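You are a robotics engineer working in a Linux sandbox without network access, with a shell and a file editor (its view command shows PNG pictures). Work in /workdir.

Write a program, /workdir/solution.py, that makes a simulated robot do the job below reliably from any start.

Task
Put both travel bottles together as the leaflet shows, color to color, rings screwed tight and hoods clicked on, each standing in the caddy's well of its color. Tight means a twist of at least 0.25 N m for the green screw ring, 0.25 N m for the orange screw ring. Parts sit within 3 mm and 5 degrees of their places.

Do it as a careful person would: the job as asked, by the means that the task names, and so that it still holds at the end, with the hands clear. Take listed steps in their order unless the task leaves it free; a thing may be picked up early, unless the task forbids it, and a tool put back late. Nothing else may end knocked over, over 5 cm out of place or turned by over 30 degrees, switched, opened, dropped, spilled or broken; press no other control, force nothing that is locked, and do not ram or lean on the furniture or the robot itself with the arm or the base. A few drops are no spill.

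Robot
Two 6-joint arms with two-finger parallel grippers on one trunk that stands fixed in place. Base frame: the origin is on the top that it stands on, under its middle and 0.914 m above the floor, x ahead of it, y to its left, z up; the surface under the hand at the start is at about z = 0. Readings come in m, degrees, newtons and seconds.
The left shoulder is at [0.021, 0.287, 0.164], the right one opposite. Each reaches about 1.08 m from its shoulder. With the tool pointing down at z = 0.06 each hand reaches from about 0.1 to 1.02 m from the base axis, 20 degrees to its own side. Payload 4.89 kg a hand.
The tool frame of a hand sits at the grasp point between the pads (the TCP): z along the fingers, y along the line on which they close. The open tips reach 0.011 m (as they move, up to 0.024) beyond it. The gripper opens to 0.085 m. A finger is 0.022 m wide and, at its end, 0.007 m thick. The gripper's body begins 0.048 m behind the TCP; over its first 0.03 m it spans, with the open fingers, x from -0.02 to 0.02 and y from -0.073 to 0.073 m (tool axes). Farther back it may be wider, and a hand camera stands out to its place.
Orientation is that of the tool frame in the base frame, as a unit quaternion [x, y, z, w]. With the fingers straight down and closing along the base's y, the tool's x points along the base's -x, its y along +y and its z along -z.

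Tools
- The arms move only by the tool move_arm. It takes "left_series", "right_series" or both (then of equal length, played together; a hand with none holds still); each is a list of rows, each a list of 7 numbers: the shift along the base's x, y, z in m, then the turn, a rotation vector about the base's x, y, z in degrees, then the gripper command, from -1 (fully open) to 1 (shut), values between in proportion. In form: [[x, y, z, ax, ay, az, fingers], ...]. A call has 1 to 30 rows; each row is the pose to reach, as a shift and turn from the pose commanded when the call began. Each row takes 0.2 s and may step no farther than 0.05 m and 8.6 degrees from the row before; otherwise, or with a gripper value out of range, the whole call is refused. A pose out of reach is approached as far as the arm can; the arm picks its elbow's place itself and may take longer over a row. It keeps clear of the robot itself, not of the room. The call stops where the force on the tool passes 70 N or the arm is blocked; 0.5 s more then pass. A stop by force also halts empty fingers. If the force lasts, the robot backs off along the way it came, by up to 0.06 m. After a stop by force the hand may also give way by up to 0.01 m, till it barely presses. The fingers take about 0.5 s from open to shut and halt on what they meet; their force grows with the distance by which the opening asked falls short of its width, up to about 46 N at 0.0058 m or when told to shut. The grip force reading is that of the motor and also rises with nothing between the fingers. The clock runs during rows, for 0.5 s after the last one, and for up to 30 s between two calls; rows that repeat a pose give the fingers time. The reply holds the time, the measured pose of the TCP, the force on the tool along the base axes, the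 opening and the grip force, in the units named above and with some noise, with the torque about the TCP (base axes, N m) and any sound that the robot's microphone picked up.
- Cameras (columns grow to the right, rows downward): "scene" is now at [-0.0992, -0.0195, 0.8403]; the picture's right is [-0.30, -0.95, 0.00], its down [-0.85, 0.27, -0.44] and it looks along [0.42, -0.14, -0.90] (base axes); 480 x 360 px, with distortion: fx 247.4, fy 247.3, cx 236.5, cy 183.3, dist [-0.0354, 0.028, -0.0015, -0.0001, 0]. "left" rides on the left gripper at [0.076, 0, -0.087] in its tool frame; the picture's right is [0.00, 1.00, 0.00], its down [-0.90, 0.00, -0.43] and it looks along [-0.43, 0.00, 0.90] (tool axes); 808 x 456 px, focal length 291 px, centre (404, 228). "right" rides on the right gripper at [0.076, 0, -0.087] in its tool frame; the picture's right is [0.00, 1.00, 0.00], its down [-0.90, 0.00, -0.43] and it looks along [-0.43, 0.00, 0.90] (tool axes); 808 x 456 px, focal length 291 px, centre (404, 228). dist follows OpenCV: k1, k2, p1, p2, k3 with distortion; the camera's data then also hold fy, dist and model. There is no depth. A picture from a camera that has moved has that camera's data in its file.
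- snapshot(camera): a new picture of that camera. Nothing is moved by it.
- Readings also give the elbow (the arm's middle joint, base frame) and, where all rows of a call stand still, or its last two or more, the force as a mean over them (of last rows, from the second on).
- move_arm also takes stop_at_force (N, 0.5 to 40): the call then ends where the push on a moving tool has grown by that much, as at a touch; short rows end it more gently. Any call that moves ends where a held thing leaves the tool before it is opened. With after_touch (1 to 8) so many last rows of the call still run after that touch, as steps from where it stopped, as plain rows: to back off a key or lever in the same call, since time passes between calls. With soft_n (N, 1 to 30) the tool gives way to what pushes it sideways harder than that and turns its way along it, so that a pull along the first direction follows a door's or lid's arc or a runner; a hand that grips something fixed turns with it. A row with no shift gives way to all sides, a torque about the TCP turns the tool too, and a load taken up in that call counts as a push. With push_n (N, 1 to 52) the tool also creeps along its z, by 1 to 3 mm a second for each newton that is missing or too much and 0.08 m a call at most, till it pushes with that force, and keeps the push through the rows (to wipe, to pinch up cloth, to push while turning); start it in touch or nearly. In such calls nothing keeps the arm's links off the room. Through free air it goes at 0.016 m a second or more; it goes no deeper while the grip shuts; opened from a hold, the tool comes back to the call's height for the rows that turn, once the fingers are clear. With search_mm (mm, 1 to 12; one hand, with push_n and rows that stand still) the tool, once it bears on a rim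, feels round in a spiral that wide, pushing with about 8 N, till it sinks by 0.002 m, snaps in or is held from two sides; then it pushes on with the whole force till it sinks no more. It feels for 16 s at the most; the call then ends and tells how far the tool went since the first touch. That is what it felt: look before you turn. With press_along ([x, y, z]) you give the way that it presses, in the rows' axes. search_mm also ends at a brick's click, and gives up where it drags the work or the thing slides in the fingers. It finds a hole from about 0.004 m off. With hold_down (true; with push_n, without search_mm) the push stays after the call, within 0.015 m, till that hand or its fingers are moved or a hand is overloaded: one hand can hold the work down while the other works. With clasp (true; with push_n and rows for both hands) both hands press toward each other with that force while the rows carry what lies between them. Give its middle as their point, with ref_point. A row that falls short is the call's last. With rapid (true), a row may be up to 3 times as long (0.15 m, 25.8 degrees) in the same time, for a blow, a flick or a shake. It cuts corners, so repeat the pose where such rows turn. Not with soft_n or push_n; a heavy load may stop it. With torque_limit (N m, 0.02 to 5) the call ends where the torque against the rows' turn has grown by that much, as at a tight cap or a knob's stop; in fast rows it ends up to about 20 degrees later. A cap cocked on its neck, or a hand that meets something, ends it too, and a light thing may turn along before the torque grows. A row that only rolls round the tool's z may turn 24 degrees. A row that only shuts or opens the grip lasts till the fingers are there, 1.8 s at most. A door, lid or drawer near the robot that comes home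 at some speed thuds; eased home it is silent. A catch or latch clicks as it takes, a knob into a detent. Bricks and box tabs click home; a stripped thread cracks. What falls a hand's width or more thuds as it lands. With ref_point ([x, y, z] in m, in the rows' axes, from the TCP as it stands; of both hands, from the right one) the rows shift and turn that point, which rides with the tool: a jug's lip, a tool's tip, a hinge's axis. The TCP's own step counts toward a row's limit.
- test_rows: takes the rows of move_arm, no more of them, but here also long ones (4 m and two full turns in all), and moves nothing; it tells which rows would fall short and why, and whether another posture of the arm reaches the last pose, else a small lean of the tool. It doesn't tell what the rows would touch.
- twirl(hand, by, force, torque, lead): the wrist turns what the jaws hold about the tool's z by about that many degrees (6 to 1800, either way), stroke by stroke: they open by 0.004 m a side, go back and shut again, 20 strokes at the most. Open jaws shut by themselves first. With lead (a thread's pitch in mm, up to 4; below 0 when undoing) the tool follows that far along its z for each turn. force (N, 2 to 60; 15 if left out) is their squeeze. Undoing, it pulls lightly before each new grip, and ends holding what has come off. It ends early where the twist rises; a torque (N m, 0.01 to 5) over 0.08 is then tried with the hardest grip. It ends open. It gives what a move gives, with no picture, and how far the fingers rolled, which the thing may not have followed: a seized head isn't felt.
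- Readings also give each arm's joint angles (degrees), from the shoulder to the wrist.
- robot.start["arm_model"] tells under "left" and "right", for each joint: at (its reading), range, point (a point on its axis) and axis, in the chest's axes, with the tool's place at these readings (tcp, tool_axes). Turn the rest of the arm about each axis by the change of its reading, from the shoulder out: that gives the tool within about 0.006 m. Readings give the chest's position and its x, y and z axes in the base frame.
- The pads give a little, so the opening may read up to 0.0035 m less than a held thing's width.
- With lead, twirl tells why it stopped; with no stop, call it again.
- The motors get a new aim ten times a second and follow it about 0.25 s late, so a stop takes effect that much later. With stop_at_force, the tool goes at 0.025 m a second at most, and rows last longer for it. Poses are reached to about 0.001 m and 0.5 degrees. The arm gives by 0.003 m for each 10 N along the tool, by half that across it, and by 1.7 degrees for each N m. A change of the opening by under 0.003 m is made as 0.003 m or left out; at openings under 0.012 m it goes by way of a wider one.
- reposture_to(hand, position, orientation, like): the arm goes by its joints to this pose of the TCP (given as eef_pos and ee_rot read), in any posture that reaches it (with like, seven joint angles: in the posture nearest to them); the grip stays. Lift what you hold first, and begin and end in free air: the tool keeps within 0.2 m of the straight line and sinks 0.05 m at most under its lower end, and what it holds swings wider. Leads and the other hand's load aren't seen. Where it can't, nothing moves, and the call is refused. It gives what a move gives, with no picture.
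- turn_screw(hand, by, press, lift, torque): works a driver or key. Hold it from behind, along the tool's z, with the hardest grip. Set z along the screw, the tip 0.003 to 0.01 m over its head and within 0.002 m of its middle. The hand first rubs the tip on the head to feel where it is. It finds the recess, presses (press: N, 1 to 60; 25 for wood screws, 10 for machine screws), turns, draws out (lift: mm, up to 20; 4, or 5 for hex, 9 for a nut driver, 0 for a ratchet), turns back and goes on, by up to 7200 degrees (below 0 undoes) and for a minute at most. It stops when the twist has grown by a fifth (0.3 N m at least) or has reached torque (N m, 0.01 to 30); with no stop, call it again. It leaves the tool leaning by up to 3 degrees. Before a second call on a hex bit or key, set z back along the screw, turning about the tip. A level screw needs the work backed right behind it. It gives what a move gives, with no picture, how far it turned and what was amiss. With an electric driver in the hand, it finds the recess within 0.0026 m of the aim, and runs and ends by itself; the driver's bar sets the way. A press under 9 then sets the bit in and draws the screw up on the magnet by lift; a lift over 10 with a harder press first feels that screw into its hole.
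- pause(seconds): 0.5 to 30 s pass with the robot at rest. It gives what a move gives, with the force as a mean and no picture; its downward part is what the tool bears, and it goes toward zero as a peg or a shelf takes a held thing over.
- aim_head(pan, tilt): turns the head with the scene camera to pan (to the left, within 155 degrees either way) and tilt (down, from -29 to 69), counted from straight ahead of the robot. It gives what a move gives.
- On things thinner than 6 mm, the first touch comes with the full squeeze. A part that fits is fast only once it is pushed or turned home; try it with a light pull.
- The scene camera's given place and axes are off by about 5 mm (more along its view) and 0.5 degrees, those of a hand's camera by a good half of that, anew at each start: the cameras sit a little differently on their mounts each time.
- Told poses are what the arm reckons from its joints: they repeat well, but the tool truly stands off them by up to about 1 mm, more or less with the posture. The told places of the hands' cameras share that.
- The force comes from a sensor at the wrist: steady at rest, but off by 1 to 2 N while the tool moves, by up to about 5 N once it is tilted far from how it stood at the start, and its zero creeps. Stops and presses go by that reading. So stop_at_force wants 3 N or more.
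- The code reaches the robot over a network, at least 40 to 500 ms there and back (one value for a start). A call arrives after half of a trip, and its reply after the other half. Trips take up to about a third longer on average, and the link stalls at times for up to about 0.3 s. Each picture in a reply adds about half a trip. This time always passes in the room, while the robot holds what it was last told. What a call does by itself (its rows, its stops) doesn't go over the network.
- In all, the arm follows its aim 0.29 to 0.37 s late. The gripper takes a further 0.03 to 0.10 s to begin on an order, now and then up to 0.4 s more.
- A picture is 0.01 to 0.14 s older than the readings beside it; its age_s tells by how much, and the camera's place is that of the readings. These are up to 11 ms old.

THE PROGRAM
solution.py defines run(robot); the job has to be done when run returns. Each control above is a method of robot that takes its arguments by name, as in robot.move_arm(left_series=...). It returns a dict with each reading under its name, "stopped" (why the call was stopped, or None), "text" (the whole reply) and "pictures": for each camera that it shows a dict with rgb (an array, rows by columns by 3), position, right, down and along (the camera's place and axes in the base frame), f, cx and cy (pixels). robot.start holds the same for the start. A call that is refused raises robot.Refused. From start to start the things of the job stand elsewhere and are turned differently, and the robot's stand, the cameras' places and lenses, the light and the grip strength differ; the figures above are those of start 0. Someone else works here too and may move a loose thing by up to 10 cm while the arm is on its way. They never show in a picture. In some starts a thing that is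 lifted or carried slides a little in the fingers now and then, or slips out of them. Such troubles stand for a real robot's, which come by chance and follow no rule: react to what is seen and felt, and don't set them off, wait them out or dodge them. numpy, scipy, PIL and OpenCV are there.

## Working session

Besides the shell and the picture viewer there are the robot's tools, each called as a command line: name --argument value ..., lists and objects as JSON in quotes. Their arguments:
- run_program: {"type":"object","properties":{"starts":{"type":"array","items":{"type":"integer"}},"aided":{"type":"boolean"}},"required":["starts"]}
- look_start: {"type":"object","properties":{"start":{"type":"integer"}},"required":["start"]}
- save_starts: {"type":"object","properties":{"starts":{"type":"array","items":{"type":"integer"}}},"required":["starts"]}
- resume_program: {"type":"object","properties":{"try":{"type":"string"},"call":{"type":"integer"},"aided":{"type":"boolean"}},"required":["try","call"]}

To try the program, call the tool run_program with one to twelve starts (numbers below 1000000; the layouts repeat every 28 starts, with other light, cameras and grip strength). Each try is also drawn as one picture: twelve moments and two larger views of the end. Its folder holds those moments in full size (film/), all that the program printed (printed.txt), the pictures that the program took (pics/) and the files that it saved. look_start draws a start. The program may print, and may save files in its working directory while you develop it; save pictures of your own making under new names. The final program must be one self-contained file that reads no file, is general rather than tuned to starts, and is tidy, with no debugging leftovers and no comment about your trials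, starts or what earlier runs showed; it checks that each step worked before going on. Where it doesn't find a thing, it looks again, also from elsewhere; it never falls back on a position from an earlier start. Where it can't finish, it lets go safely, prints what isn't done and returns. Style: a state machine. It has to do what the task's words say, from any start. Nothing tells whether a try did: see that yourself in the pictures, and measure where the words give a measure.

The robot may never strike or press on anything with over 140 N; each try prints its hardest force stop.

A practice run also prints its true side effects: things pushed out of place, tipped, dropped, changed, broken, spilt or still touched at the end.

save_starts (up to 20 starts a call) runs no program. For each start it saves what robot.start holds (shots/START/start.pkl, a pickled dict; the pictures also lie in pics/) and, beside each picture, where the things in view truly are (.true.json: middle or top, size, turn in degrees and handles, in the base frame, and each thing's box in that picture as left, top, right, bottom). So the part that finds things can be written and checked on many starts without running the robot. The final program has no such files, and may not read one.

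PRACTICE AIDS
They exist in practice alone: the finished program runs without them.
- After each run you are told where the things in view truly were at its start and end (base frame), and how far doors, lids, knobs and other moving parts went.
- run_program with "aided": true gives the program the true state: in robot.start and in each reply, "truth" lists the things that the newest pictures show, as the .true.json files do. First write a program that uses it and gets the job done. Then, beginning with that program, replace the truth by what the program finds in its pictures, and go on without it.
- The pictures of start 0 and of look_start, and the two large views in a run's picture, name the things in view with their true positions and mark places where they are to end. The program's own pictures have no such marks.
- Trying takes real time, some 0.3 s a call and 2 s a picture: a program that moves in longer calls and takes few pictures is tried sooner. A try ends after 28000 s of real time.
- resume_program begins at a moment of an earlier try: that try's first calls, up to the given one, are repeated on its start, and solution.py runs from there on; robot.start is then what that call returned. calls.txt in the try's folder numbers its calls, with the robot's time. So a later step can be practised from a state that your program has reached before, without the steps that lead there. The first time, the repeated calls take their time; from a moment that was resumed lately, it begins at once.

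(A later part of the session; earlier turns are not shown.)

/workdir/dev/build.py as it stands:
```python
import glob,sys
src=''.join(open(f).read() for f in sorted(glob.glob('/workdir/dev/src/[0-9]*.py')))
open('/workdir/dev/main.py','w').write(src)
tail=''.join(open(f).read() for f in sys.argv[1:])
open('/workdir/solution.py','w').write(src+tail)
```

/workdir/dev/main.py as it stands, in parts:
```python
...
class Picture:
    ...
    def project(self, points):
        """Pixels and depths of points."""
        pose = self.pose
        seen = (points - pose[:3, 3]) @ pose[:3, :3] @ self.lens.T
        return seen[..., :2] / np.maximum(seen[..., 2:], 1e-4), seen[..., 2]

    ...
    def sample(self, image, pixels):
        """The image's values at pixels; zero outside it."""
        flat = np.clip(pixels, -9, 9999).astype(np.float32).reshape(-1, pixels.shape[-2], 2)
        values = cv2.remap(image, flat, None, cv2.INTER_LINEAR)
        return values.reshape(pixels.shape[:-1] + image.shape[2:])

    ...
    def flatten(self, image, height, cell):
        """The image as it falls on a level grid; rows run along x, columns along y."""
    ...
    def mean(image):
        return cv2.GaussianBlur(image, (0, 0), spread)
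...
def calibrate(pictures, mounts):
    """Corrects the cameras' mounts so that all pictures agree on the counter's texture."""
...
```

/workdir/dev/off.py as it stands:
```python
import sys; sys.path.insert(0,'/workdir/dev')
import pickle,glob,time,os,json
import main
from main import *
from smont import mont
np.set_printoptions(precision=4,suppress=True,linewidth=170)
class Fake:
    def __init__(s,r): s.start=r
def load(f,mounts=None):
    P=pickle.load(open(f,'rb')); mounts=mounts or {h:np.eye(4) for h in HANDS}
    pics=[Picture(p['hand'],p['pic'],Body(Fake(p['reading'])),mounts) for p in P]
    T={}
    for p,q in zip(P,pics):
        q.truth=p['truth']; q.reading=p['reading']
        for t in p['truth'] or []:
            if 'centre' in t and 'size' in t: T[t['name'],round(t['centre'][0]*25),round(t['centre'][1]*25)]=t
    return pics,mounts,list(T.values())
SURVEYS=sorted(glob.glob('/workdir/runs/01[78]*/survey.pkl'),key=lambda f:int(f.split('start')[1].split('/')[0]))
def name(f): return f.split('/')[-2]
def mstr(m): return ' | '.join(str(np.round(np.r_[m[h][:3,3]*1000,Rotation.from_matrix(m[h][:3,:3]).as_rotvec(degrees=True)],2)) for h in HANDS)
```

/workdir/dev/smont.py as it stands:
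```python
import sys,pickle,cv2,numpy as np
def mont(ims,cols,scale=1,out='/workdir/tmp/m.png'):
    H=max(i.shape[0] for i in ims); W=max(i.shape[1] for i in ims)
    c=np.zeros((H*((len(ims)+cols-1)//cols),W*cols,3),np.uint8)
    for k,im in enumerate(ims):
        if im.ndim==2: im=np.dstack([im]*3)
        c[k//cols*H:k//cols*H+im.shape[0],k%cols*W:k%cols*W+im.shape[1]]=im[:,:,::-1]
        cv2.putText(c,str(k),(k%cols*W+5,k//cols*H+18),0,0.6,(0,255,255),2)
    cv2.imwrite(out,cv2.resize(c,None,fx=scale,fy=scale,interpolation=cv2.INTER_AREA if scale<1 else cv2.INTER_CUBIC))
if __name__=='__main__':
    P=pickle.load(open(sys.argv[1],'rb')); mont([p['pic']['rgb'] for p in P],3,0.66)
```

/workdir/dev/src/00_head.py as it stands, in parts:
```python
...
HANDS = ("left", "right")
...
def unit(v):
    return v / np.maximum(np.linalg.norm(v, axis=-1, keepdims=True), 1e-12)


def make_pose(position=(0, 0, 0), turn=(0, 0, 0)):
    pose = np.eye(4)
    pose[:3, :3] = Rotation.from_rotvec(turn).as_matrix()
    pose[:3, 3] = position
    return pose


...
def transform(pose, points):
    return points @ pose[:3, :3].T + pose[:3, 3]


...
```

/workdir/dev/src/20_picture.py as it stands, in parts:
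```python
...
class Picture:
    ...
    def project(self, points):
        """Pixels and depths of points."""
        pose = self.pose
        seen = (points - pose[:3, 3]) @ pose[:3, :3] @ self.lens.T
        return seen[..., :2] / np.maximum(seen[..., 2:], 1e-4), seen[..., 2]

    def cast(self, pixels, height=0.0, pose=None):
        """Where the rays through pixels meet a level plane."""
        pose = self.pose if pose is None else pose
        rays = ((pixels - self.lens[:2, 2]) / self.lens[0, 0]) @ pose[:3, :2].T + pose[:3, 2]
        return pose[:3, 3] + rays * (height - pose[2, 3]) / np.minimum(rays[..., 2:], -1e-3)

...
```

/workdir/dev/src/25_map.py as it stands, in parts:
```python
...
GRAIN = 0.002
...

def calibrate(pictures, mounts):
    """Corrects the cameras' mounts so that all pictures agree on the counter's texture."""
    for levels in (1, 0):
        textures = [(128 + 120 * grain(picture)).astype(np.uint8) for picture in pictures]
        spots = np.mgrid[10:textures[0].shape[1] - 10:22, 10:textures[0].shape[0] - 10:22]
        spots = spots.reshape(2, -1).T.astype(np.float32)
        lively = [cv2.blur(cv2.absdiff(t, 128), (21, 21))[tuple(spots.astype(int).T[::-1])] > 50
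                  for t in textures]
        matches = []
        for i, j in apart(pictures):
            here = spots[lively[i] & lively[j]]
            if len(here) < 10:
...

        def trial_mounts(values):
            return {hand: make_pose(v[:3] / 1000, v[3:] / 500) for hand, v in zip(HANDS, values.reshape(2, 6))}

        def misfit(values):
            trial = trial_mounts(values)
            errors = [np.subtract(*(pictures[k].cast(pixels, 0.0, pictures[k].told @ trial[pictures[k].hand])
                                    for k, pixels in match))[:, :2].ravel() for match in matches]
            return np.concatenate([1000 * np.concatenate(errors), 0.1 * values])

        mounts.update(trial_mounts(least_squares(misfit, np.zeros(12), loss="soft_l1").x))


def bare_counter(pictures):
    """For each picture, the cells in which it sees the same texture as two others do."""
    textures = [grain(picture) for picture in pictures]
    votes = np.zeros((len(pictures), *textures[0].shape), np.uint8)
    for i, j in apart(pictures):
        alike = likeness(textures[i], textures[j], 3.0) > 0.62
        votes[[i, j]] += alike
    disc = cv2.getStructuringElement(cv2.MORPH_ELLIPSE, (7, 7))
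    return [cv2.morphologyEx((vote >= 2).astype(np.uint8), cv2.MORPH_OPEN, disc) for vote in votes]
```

View /workdir/tmp/m.png

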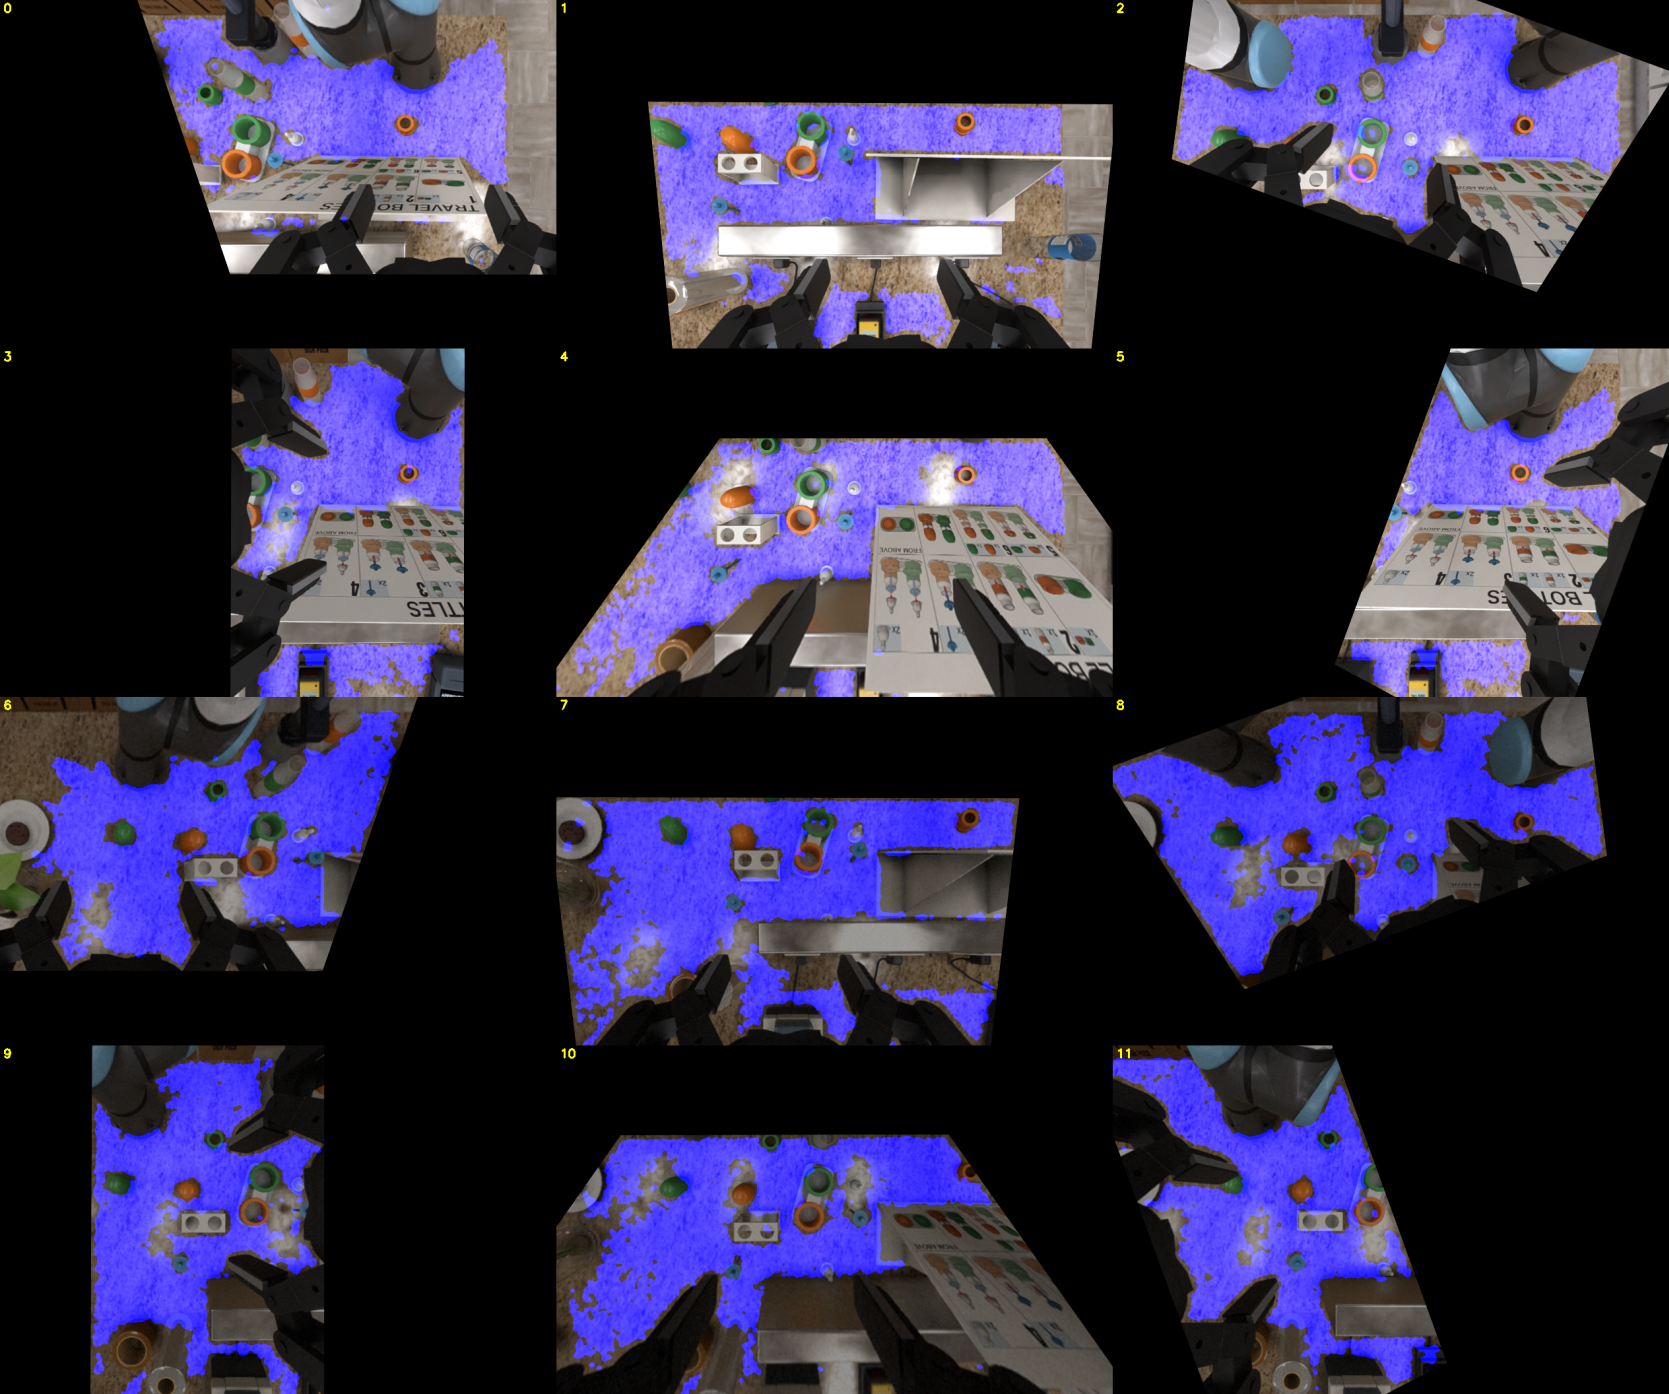

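```bash
cd /workdir; cat > tmp/t2.py <<'E'
import sys; sys.path.insert(0,'/workdir/dev')
from off import *
ims=[]; M={}
for f in SURVEYS:
    pics,m,T=load(f); calibrate(pics,m); print(name(f),mstr(m)); M[f]=m
    if len(ims)>=12: continue
    for p in (pics[8],pics[14]):
        im=np.clip(p.rgb.astype(float)*2.2,0,255).astype(np.uint8)
        S=4; im=cv2.resize(im,None,fx=S,fy=S,interpolation=cv2.INTER_CUBIC)
        for col,mm in (((255,0,0),{h:np.eye(4) for h in HANDS}),((0,255,0),m)):
            p.mounts=mm
            for sg in (1,-1):
                P=np.array([[x,sg*0.0426,z] for x,z in ((0.011,0.011),(-0.011,0.011),(-0.011,-0.0265),(0.011,-0.0265))])
                px,_=p.project(transform(p.tool,P)); cv2.polylines(im,[((px+0.5)*S-0.5).round().astype(np.int32)],True,col,1)
        ims.append(np.hstack([im[260*S:380*S,245*S:310*S],im[260*S:380*S,498*S:563*S]]))
pickle.dump(M,open('tmp/mounts.pkl','wb'))
mont(ims,3,1)
E
python3 tmp/t2.py
```

```text
017_start0 [ 1.34 -2.87  2.63 -0.22  0.42 -0.01] | [-1.12 -1.35  5.21  0.08  0.18  0.3 ]
018_start1 [ 0.76 -1.2   8.07 -0.08  0.43 -0.15] | [-0.68 -0.22 -3.28  0.34 -0.23  0.16]
018_start3 [-0.56 -0.06 11.62 -0.08  0.16  0.15] | [-1.01 -1.26 -3.24 -0.17  0.1  -0.17]
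018_start4 [-0.06 -1.29 -0.73 -0.68 -0.02  0.16] | [ 0.55  0.97 -1.72 -0.38 -0.19 -0.05]
018_start5 [-0.82  1.29 -0.3   0.38  0.19  0.04] | [ 0.52 -3.11  0.59  0.33  0.24 -0.17]
018_start6 [ 3.36  2.28  3.08 -0.24 -0.21 -0.22] | [ 2.9   2.07  4.63 -0.42  0.11 -0.06]
018_start7 [-2.85 -1.41 -2.61  0.01 -0.04  0.14] | [-0.39 -1.91 -0.14 -0.09 -0.05 -0.15]
018_start8 [-1.64  3.61 -0.7   0.78 -0.04  0.01] | [ 0.67 -0.19 -1.3  -0.13 -0.09  0.08]
018_start11 [ 0.15 -0.1   1.06  0.13 -0.04 -0.07] | [-0.55 -0.49  4.03 -0.07  0.24 -0.  ]
018_start19 [-1.79  4.75  5.91  0.19  0.09  0.32] | [ 1.45  0.93 -4.53  0.21  0.05 -0.  ]
018_start21 [ 2.69  0.5   3.56  0.2   0.05 -0.13] | [-0.11  1.51  0.08 -0.11 -0.19  0.11]
018_start25 [-2.19 -1.45  0.79 -0.11 -0.16 -0.04] | [ 2.31  0.62 -0.49 -0.24 -0.12 -0.1 ]
018_start26 [-0.19  0.26  3.74  0.43 -0.05 -0.04] | [-2.35 -0.34  3.4   0.31  0.06 -0.26]
```

View /workdir/tmp/m.png

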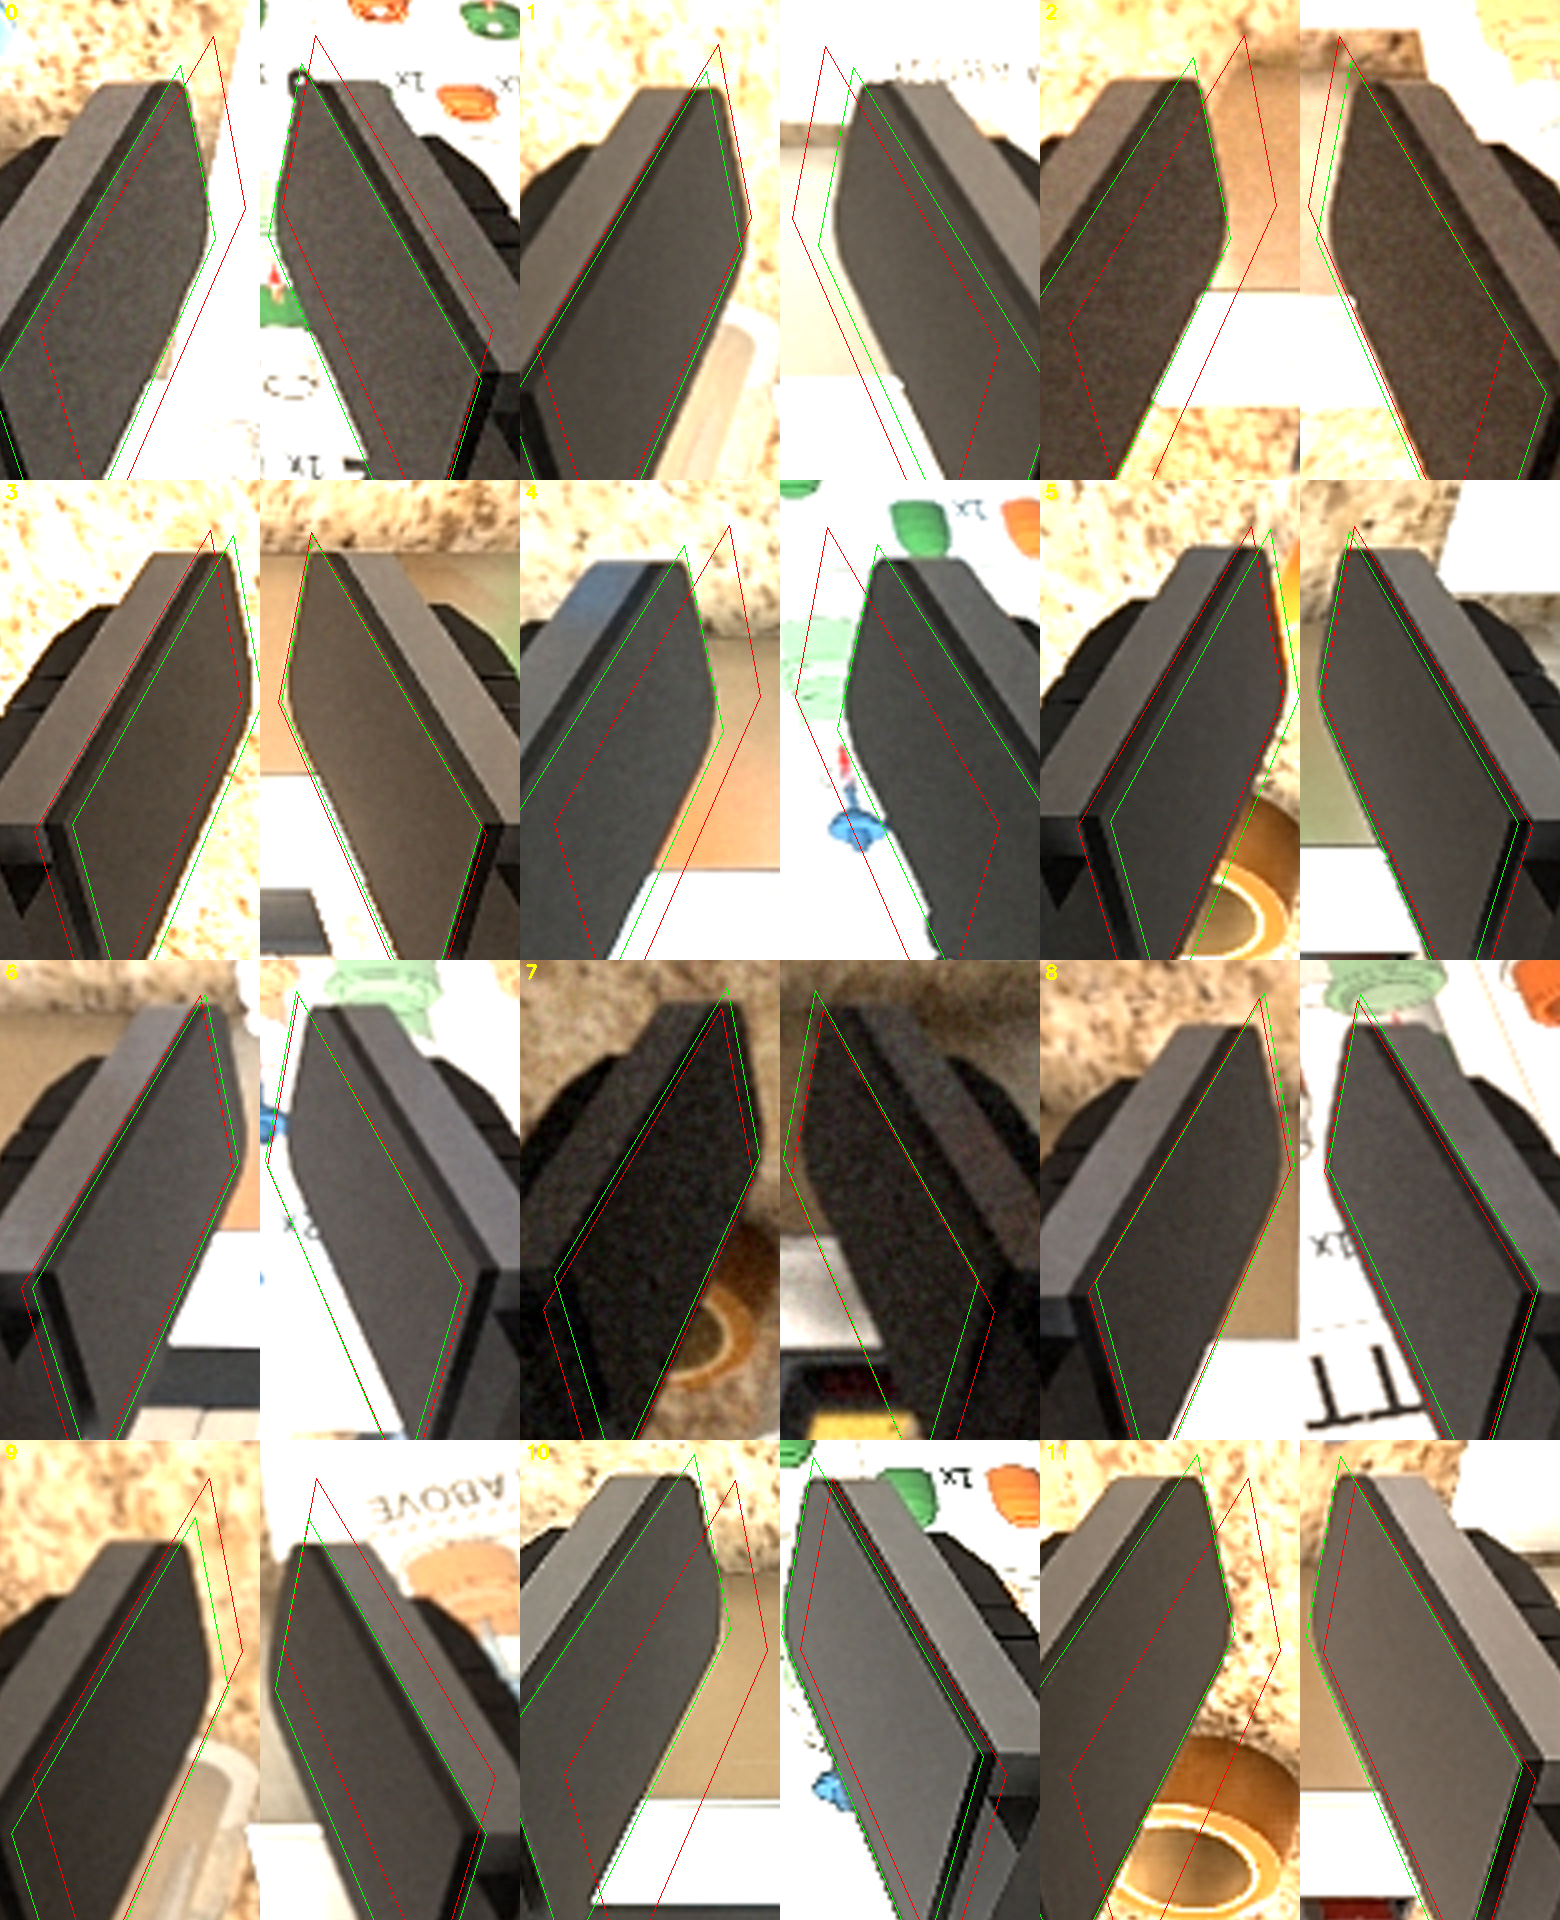

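```bash
cd /workdir; cat > tmp/t3.py <<'E'
import sys; sys.path.insert(0,'/workdir/dev')
from off import *
M=pickle.load(open('tmp/mounts.pkl','rb'))
def segs(v):
    w,tip,th,xi,xo=v
    return [((xo,w+0.002,tip),(xo,w+th-0.0015,tip)),((xo-0.004,w,tip),(-xi+0.005,w,tip)),((-xi,w,tip-0.005),(-xi,w,tip-0.022)),((xo,w+th,tip-0.002),(xo,w+th,tip-0.006))]
v0=[0.0426,0.009,0.007,0.011,0.011]
R=[]
for f in SURVEYS:
    pics,m,T=load(f,M[f])
    for h in HANDS:
        own=[p for p in pics if p.hand==h]; g=np.mean([cv2.cvtColor(p.rgb,cv2.COLOR_RGB2GRAY) for p in own],0).astype(np.float32)
        p=own[-1]; out=[]
        for sg in (1,-1):
            cen=p.project(transform(p.tool,np.array([0.002,sg*0.045,-0.005])))[0]
            for a,b in segs(v0):
                P=np.linspace(a,b,6)*[1,sg,1]; px=p.project(transform(p.tool,P))[0]; t=unit(px[-1]-px[0]); n=np.array([-t[1],t[0]]); n*=np.sign(n@(px[0]-cen))
                s=np.arange(-9,9.01,0.25); prof=p.sample(g,px[:,None]+s[:,None]*n).mean(0); d=ndimage.gaussian_filter1d(prof,3,order=1); k=d.argmax()
                out.append(s[k])
        R.append(out); print(name(f),h,np.round(out,2), p.reading[h+'_grip_width'])
R=np.array(R); print(R.mean(0),R.std(0)); S=(R[:,:4]+R[:,4:])/2; print(S.mean(0),S.std(0))
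E
python3 tmp/t3.py
```

```text
017_start0 left [-0.5   2.75 -0.5  -0.75 -0.75  2.   -1.25  0.  ] 0.0853
017_start0 right [ 0.5   2.   -2.5   1.    0.25  4.5   0.75 -2.  ] 0.0853
018_start1 left [-2.75  2.    0.   -1.5  -1.75  2.5  -0.75 -1.  ] 0.0852
018_start1 right [-1.75  5.25  3.   -3.75 -1.75 -1.75 -4.   -8.  ] 0.0852
018_start3 left [-2.    2.   -0.75 -0.75 -2.    2.75 -0.25 -1.5 ] 0.0852
018_start3 right [-4.    3.75  3.   -4.5  -3.75 -0.75 -1.75 -0.25] 0.0852
018_start4 left [-0.25  0.75 -2.5   1.    0.25  4.    0.25 -1.5 ] 0.0851
018_start4 right [ 0.75  2.5  -1.75  0.25  0.25  2.5  -1.   -0.25] 0.0851
018_start5 left [-3.    3.    1.25 -2.75 -3.    1.   -1.   -1.  ] 0.0852
018_start5 right [-3.75  3.25  2.25 -4.   -3.5   0.   -1.75 -0.5 ] 0.0852
018_start6 left [ 0.75  3.   -0.5  -0.25  1.    3.   -2.    1.  ] 0.0852
018_start6 right [-1.25  1.25 -1.75  0.25 -2.25  3.75  1.25 -2.  ] 0.0852
018_start7 left [-1.    1.   -2.25  0.5  -0.75  3.75  0.75 -2.5 ] 0.0853
018_start7 right [-1.75  0.   -3.    1.25 -2.    4.25  2.5  -3.5 ] 0.0853
018_start8 left [-3.5   1.5   0.   -2.   -3.5   2.25  0.75 -2.75] 0.0852
018_start8 right [-4.75  1.25  0.5  -3.   -5.    1.75  1.   -3.5 ] 0.0852
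018_start11 left [ 1.5   3.25 -1.25  0.25  1.5   2.   -2.75  1.75] 0.0852
018_start11 right [-0.75  1.   -2.5   1.   -1.    3.5   0.75 -1.5 ] 0.0852
018_start19 left [-2.5   4.5   2.   -3.   -2.25 -0.25 -2.25  0.75] 0.0853
018_start19 right [-1.    2.75  0.25 -1.5  -1.25  1.5  -1.25  0.  ] 0.0853
018_start21 left [-0.5   2.5  -0.75 -0.75 -0.25  2.25 -1.25 -0.25] 0.0853
018_start21 right [-2.5  -1.25 -3.5   1.5  -2.75  4.75  2.75 -4.25] 0.0853
018_start25 left [ 0.    2.25 -1.25  0.    0.25  1.5  -2.    0.5 ] 0.0851
018_start25 right [-2.    0.75 -2.   -0.25 -3.    6.    4.   -5.25] 0.0851
018_start26 left [-3.5   2.75  1.   -2.5  -3.25  1.25 -0.5  -1.  ] 0.0852
018_start26 right [-1.75  1.   -1.5   0.25 -1.25  3.75  1.25 -2.  ] 0.0852
[-1.5865  2.1058 -0.5769 -0.9231 -1.5962  2.375  -0.2981 -1.5577] [1.5962 1.3731 1.7918 1.7276 1.5994 1.7722 1.8001 2.0747]
[-1.5913  2.2404 -0.4375 -1.2404] [1.5836 0.4663 0.7249 1.3569]
```

```bash
cd /workdir; python3 - <<'E'
s=open('dev/src/25_map.py').read()
s=s.replace('''def calibrate(pictures, mounts):
    """Corrects the cameras' mounts so that all pictures agree on the counter's texture."""
    for levels in (1, 0):
''','''# Edges of an open finger's pad that the camera sees against the background (tool frame).
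PAD_EDGES = np.array([((0.011, 0.0440, 0.0082), (0.011, 0.0475, 0.0082)),
                      ((0.007, 0.0416, 0.0082), (-0.006, 0.0416, 0.0082)),
                      ((-0.0102, 0.0421, 0.003), (-0.0102, 0.0421, -0.013)),
                      ((0.011, 0.0491, 0.006), (0.011, 0.0491, 0.002))])


def pad_marks(pictures):
    """For each pad edge: its middle, and a pixel and the normal of the line that it is seen on."""
    grey = np.mean([picture.rgb for picture in pictures], axis=(0, 3)).astype(np.float32)
    picture, steps, marks = pictures[-1], np.arange(-10, 10, 0.1), []
    for side in ([1, 1, 1], [1, -1, 1]):
        inner = picture.project(transform(picture.tool, np.array([0.002, 0.045, -0.005]) * side))[0]
        for ends in PAD_EDGES * side:
            points = transform(picture.tool, np.linspace(*ends, 7))
            pixels = picture.project(points)[0]
            normal = unit(pixels[-1] - pixels[0])[::-1] * [-1, 1]
            normal *= np.sign(normal @ (pixels[0] - inner))
            across = picture.sample(grey, pixels[:, None] + steps[:, None] * normal).mean(0)
            step = steps[ndimage.gaussian_filter1d(across, 8, order=1).argmax()]
            marks.append((picture, points[3], pixels[3] + step * normal, normal))
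    return marks


def calibrate(pictures, mounts):
    """Corrects the cameras' mounts by the counter's texture and by the open fingers' pads."""
    marks = []
    for levels in (1, 0):
''')
a=s.index('        def trial_mounts'); b=s.index('def bare_counter')
s=s[:a]+'''        def misfit(values):
            for hand, v in zip(HANDS, values.reshape(2, 6)):
                mounts[hand] = make_pose(v[:3] / 1000, v[3:] / 500)
            counter = [(pictures[i].cast(a) - pictures[j].cast(b))[:, :2].ravel()
                       for (i, a), (j, b) in matches]
            pads = [(picture.project(point)[0] - pixel) @ normal for picture, point, pixel, normal in marks]
            return np.concatenate([1000 * np.concatenate(counter), np.repeat(pads, 100), 0.1 * values])

        misfit(least_squares(misfit, np.zeros(12), loss="soft_l1").x)
        marks = [mark for hand in HANDS for mark in pad_marks([p for p in pictures if p.hand == hand])]


'''+s[b:]
open('dev/src/25_map.py','w').write(s)
s=open('dev/src/20_picture.py').read()
s=s.replace('''    def cast(self, pixels, height=0.0, pose=None):''','''    def cast(self, pixels, height=0.0):''').replace('''pose = self.pose if pose is None else pose''','pose = self.pose')
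open('dev/src/20_picture.py','w').write(s)
E
python3 dev/build.py dev/tail_survey.py; cat > tmp/t4.py <<'E'
import sys; sys.path.insert(0,'/workdir/dev')
from off import *
M={}; R=[]; M0=pickle.load(open('tmp/mounts.pkl','rb'))
for f in SURVEYS:
    pics,m,T=load(f); calibrate(pics,m); M[f]=m; print(name(f),mstr(m))
    for h in HANDS:
        R.append([(p.project(P)[0]-px)@n for p,P,px,n in pad_marks([p for p in pics if p.hand==h])])
R=np.array(R); print(R.mean(0).round(2),R.std(0).round(2))
D=np.array([(M[f][h]-M0[f][h])[:3,3]*1000 for f in M for h in HANDS]); print(D.mean(0),D.std(0))
pickle.dump(M,open('tmp/mounts2.pkl','wb'))
E
python3 tmp/t4.py
```

```text
017_start0 [ 1.48 -2.48  2.64 -0.19  0.41 -0.01] | [-1.54 -0.81  5.17  0.12  0.2   0.31]
018_start1 [ 0.84 -1.38  8.17 -0.1   0.43 -0.16] | [ 0.2  -0.28 -3.43  0.33 -0.29  0.15]
018_start3 [-0.66 -0.15 11.68 -0.08  0.17  0.15] | [-0.26 -1.9  -3.29 -0.22  0.06 -0.18]
018_start4 [-0.47 -0.89 -0.9  -0.65  0.01  0.17] | [ 0.48  1.68 -1.65 -0.31 -0.19 -0.05]
018_start5 [-0.37  0.68 -0.17  0.33  0.16  0.03] | [ 1.14 -3.76  0.49  0.28  0.2  -0.18]
018_start6 [ 3.27  2.96  2.91 -0.18 -0.21 -0.21] | [ 2.41  2.03  4.65 -0.42  0.14 -0.05]
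018_start7 [-3.05 -1.24 -2.75  0.02 -0.03  0.15] | [-1.05 -2.32 -0.24 -0.14 -0.02 -0.14]
018_start8 [-1.81  2.86 -0.86  0.71 -0.03  0.01] | [ 0.54 -1.33 -1.37 -0.23 -0.08  0.09]
018_start11 [ 0.18  0.83  1.03  0.21 -0.04 -0.07] | [-0.99 -0.24  4.06 -0.05  0.26  0.  ]
018_start19 [-0.98  4.52  6.05  0.18  0.04  0.3 ] | [ 1.73  1.05 -4.67  0.22  0.04 -0.01]
018_start21 [ 2.75  0.9   3.53  0.23  0.05 -0.13] | [-0.95  0.91  0.07 -0.17 -0.12  0.13]
018_start25 [-2.01 -0.78  0.88 -0.05 -0.18 -0.04] | [ 1.39 -0.16 -0.77 -0.32 -0.04 -0.08]
018_start26 [ 0.08 -0.21  3.7   0.39 -0.07 -0.05] | [-2.75 -0.34  3.39  0.31  0.08 -0.25]
[ 0.35 -0.56  0.86  0.82  0.36 -0.67  0.71  0.17] [0.59 0.6  0.75 3.1  0.54 0.82 0.77 1.84]
[-0.0308 -0.055  -0.0397] [0.4732 0.5402 0.1037]
```

```bash
cd /workdir; python3 - <<'E'
s=open('dev/src/25_map.py').read()
a=s.index('PAD_EDGES = '); b=s.index('def pad_marks')
s=s[:a]+'''PAD_EDGES = np.array([((0.011, 0.0440, 0.0080), (0.011, 0.0475, 0.0080)),
                      ((0.007, 0.0414, 0.0080), (-0.006, 0.0414, 0.0080)),
                      ((-0.0097, 0.0422, 0.003), (-0.0097, 0.0422, -0.013))])


'''+s[b:]
s=s.replace('np.repeat(pads, 100)','np.repeat(pads, 400)')
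open('dev/src/25_map.py','w').write(s)
E
python3 dev/build.py dev/tail_survey.py; python3 tmp/t4.py | tail -2
cat > tmp/t5.py <<'E'
import sys; sys.path.insert(0,'/workdir/dev')
from off import *
M=pickle.load(open('tmp/mounts2.pkl','rb'))
# colour statistics, relative to the counter's median colour in the same picture
import collections
S=collections.defaultdict(list)
for f in SURVEYS:
    pics,m,T=load(f,M[f]); B=bare_counter(pics); out=[]
    for p,b in list(zip(pics,B))[2:]:
        flat=p.flatten(p.rgb,0,GRAIN); med=np.median(flat[b>0],0); out.append((p.hand,med))
    for h in HANDS:
        a=np.array([o[1] for o in out if o[0]==h]); print(name(f),h,a.mean(0).round(),a[:,1].std().round(1),(a[:,0]/a[:,1]).mean().round(3),(a[:,0]/a[:,1]).std().round(3),(a[:,2]/a[:,1]).mean().round(3),(a[:,2]/a[:,1]).std().round(3))
E
python3 tmp/t5.py
```

```text
[ 0.09 -0.2   0.02  0.12 -0.23 -0.02] [0.34 0.24 0.22 0.29 0.34 0.3 ]
[-0.0586 -0.0605 -0.1547] [0.6939 0.6904 0.1579]
017_start0 left [151. 123.  93.] 8.5 1.222 0.008 0.755 0.006
017_start0 right [163. 136. 103.] 7.2 1.196 0.006 0.757 0.005
018_start1 left [150. 114.  80.] 5.8 1.315 0.005 0.703 0.003
018_start1 right [156. 128.  94.] 4.7 1.224 0.002 0.736 0.003
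018_start3 left [128. 113.  90.] 7.9 1.133 0.009 0.793 0.007
018_start3 right [130. 112.  88.] 6.1 1.157 0.008 0.781 0.004
018_start4 left [134. 111.  87.] 7.1 1.202 0.006 0.778 0.006
018_start4 right [78. 63. 46.] 3.3 1.234 0.01 0.737 0.005
018_start5 left [116.  93.  70.] 3.4 1.243 0.005 0.757 0.007
018_start5 right [124. 101.  75.] 2.4 1.227 0.008 0.742 0.004
018_start6 left [135. 115.  87.] 5.3 1.171 0.008 0.76 0.004
018_start6 right [154. 124.  90.] 5.2 1.238 0.007 0.728 0.005
018_start7 left [128. 106.  82.] 4.8 1.212 0.006 0.772 0.004
018_start7 right [141. 111.  84.] 4.5 1.268 0.004 0.755 0.005
018_start8 left [133. 112.  86.] 8.4 1.193 0.008 0.765 0.007
018_start8 right [146. 123.  97.] 7.0 1.183 0.008 0.784 0.003
018_start11 left [152. 121.  89.] 6.0 1.262 0.01 0.74 0.005
018_start11 right [179. 129.  92.] 5.6 1.385 0.009 0.711 0.005
018_start19 left [149. 115.  81.] 4.2 1.303 0.008 0.708 0.004
018_start19 right [165. 133.  96.] 4.8 1.241 0.004 0.725 0.005
018_start21 left [137. 114.  88.] 6.2 1.2 0.008 0.771 0.004
018_start21 right [157. 132. 102.] 4.9 1.187 0.004 0.775 0.005
018_start25 left [148. 128.  97.] 6.7 1.16 0.003 0.76 0.004
018_start25 right [188. 164. 131.] 4.9 1.145 0.005 0.795 0.004
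018_start26 left [143. 117.  88.] 4.9 1.217 0.005 0.753 0.006
018_start26 right [129. 107.  82.] 5.3 1.212 0.008 0.767 0.004
```

```bash
cd /workdir; cat > tmp/t6.py <<'E'
import sys; sys.path.insert(0,'/workdir/dev')
from off import *
fs=sorted(glob.glob('runs/007_start24/p*.pkl')); ims=[]
for k in (1,2,3,4,9,10,11,12,17,18,19,20,25,26,27,28,33,34,35,36):
    p=pickle.load(open(fs[k],'rb')); ims.append(p['rgb'][110:440,270:540])
mont(ims,4,1.25)
E
python3 tmp/t6.py; ls runs/008_start24 runs/011_start24 runs/015_start24 | tr '\n' ' '
```

```text
runs/008_start24: calls.txt film film.png p00_rightwell.pkl p01_rightwell.pkl p02_righttravel.pkl p03_righttravel.pkl p04_lefttravel.pkl p05_right.pkl p06_right.pkl p07_lefttravel.pkl p08_righttravel.pkl p09_righttravel.pkl p10_lefttravel.pkl p11_right.pkl p12_right.pkl p13_lefttravel.pkl p14_rightvent.pkl p15_rightvent.pkl p16_leftvent.pkl p17_right.pkl p18_right.pkl p19_leftvent.pkl p20_rightvent.pkl p21_rightvent.pkl p22_leftvent.pkl p23_right.pkl p24_right.pkl p25_leftvent.pkl p26_rightteat.pkl p27_rightteat.pkl p28_leftteat.pkl p29_right.pkl p30_right.pkl p31_leftteat.pkl p32_rightteat.pkl p33_rightteat.pkl p34_leftteat.pkl p35_right.pkl p36_right.pkl p37_leftteat.pkl pics printed.txt solution.py  runs/011_start24: calls.txt film film.png p00_righttravel.pkl p01_righttravel.pkl p02_lefttravel.pkl p03_right.pkl p04_right.pkl p05_lefttravel.pkl p06_rightvent.pkl p07_rightvent.pkl p08_leftvent.pkl p09_right.pkl p10_right.pkl p11_leftvent.pkl p12_rightteat.pkl p13_rightteat.pkl p14_leftteat.pkl p15_right.pkl p16_right.pkl p17_leftteat.pkl p18_rightring.pkl p19_rightring.pkl p20_leftring.pkl p21_right.pkl p22_right.pkl p23_leftring.pkl p24_right.pkl pics printed.txt solution.py  runs/015_start24: calls.txt film film.png p00_right.pkl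 p01_right.pkl p02_right.pkl p03_right.pkl p04_right.pkl p05_right.pkl p06_right.pkl p07_left.pkl p08_right.pkl p09_right.pkl p10_right.pkl p11_right.pkl p12_right.pkl p13_right.pkl p14_right.pkl p15_right.pkl p16_right.pkl p17_right.pkl pics printed.txt solution.py 
```

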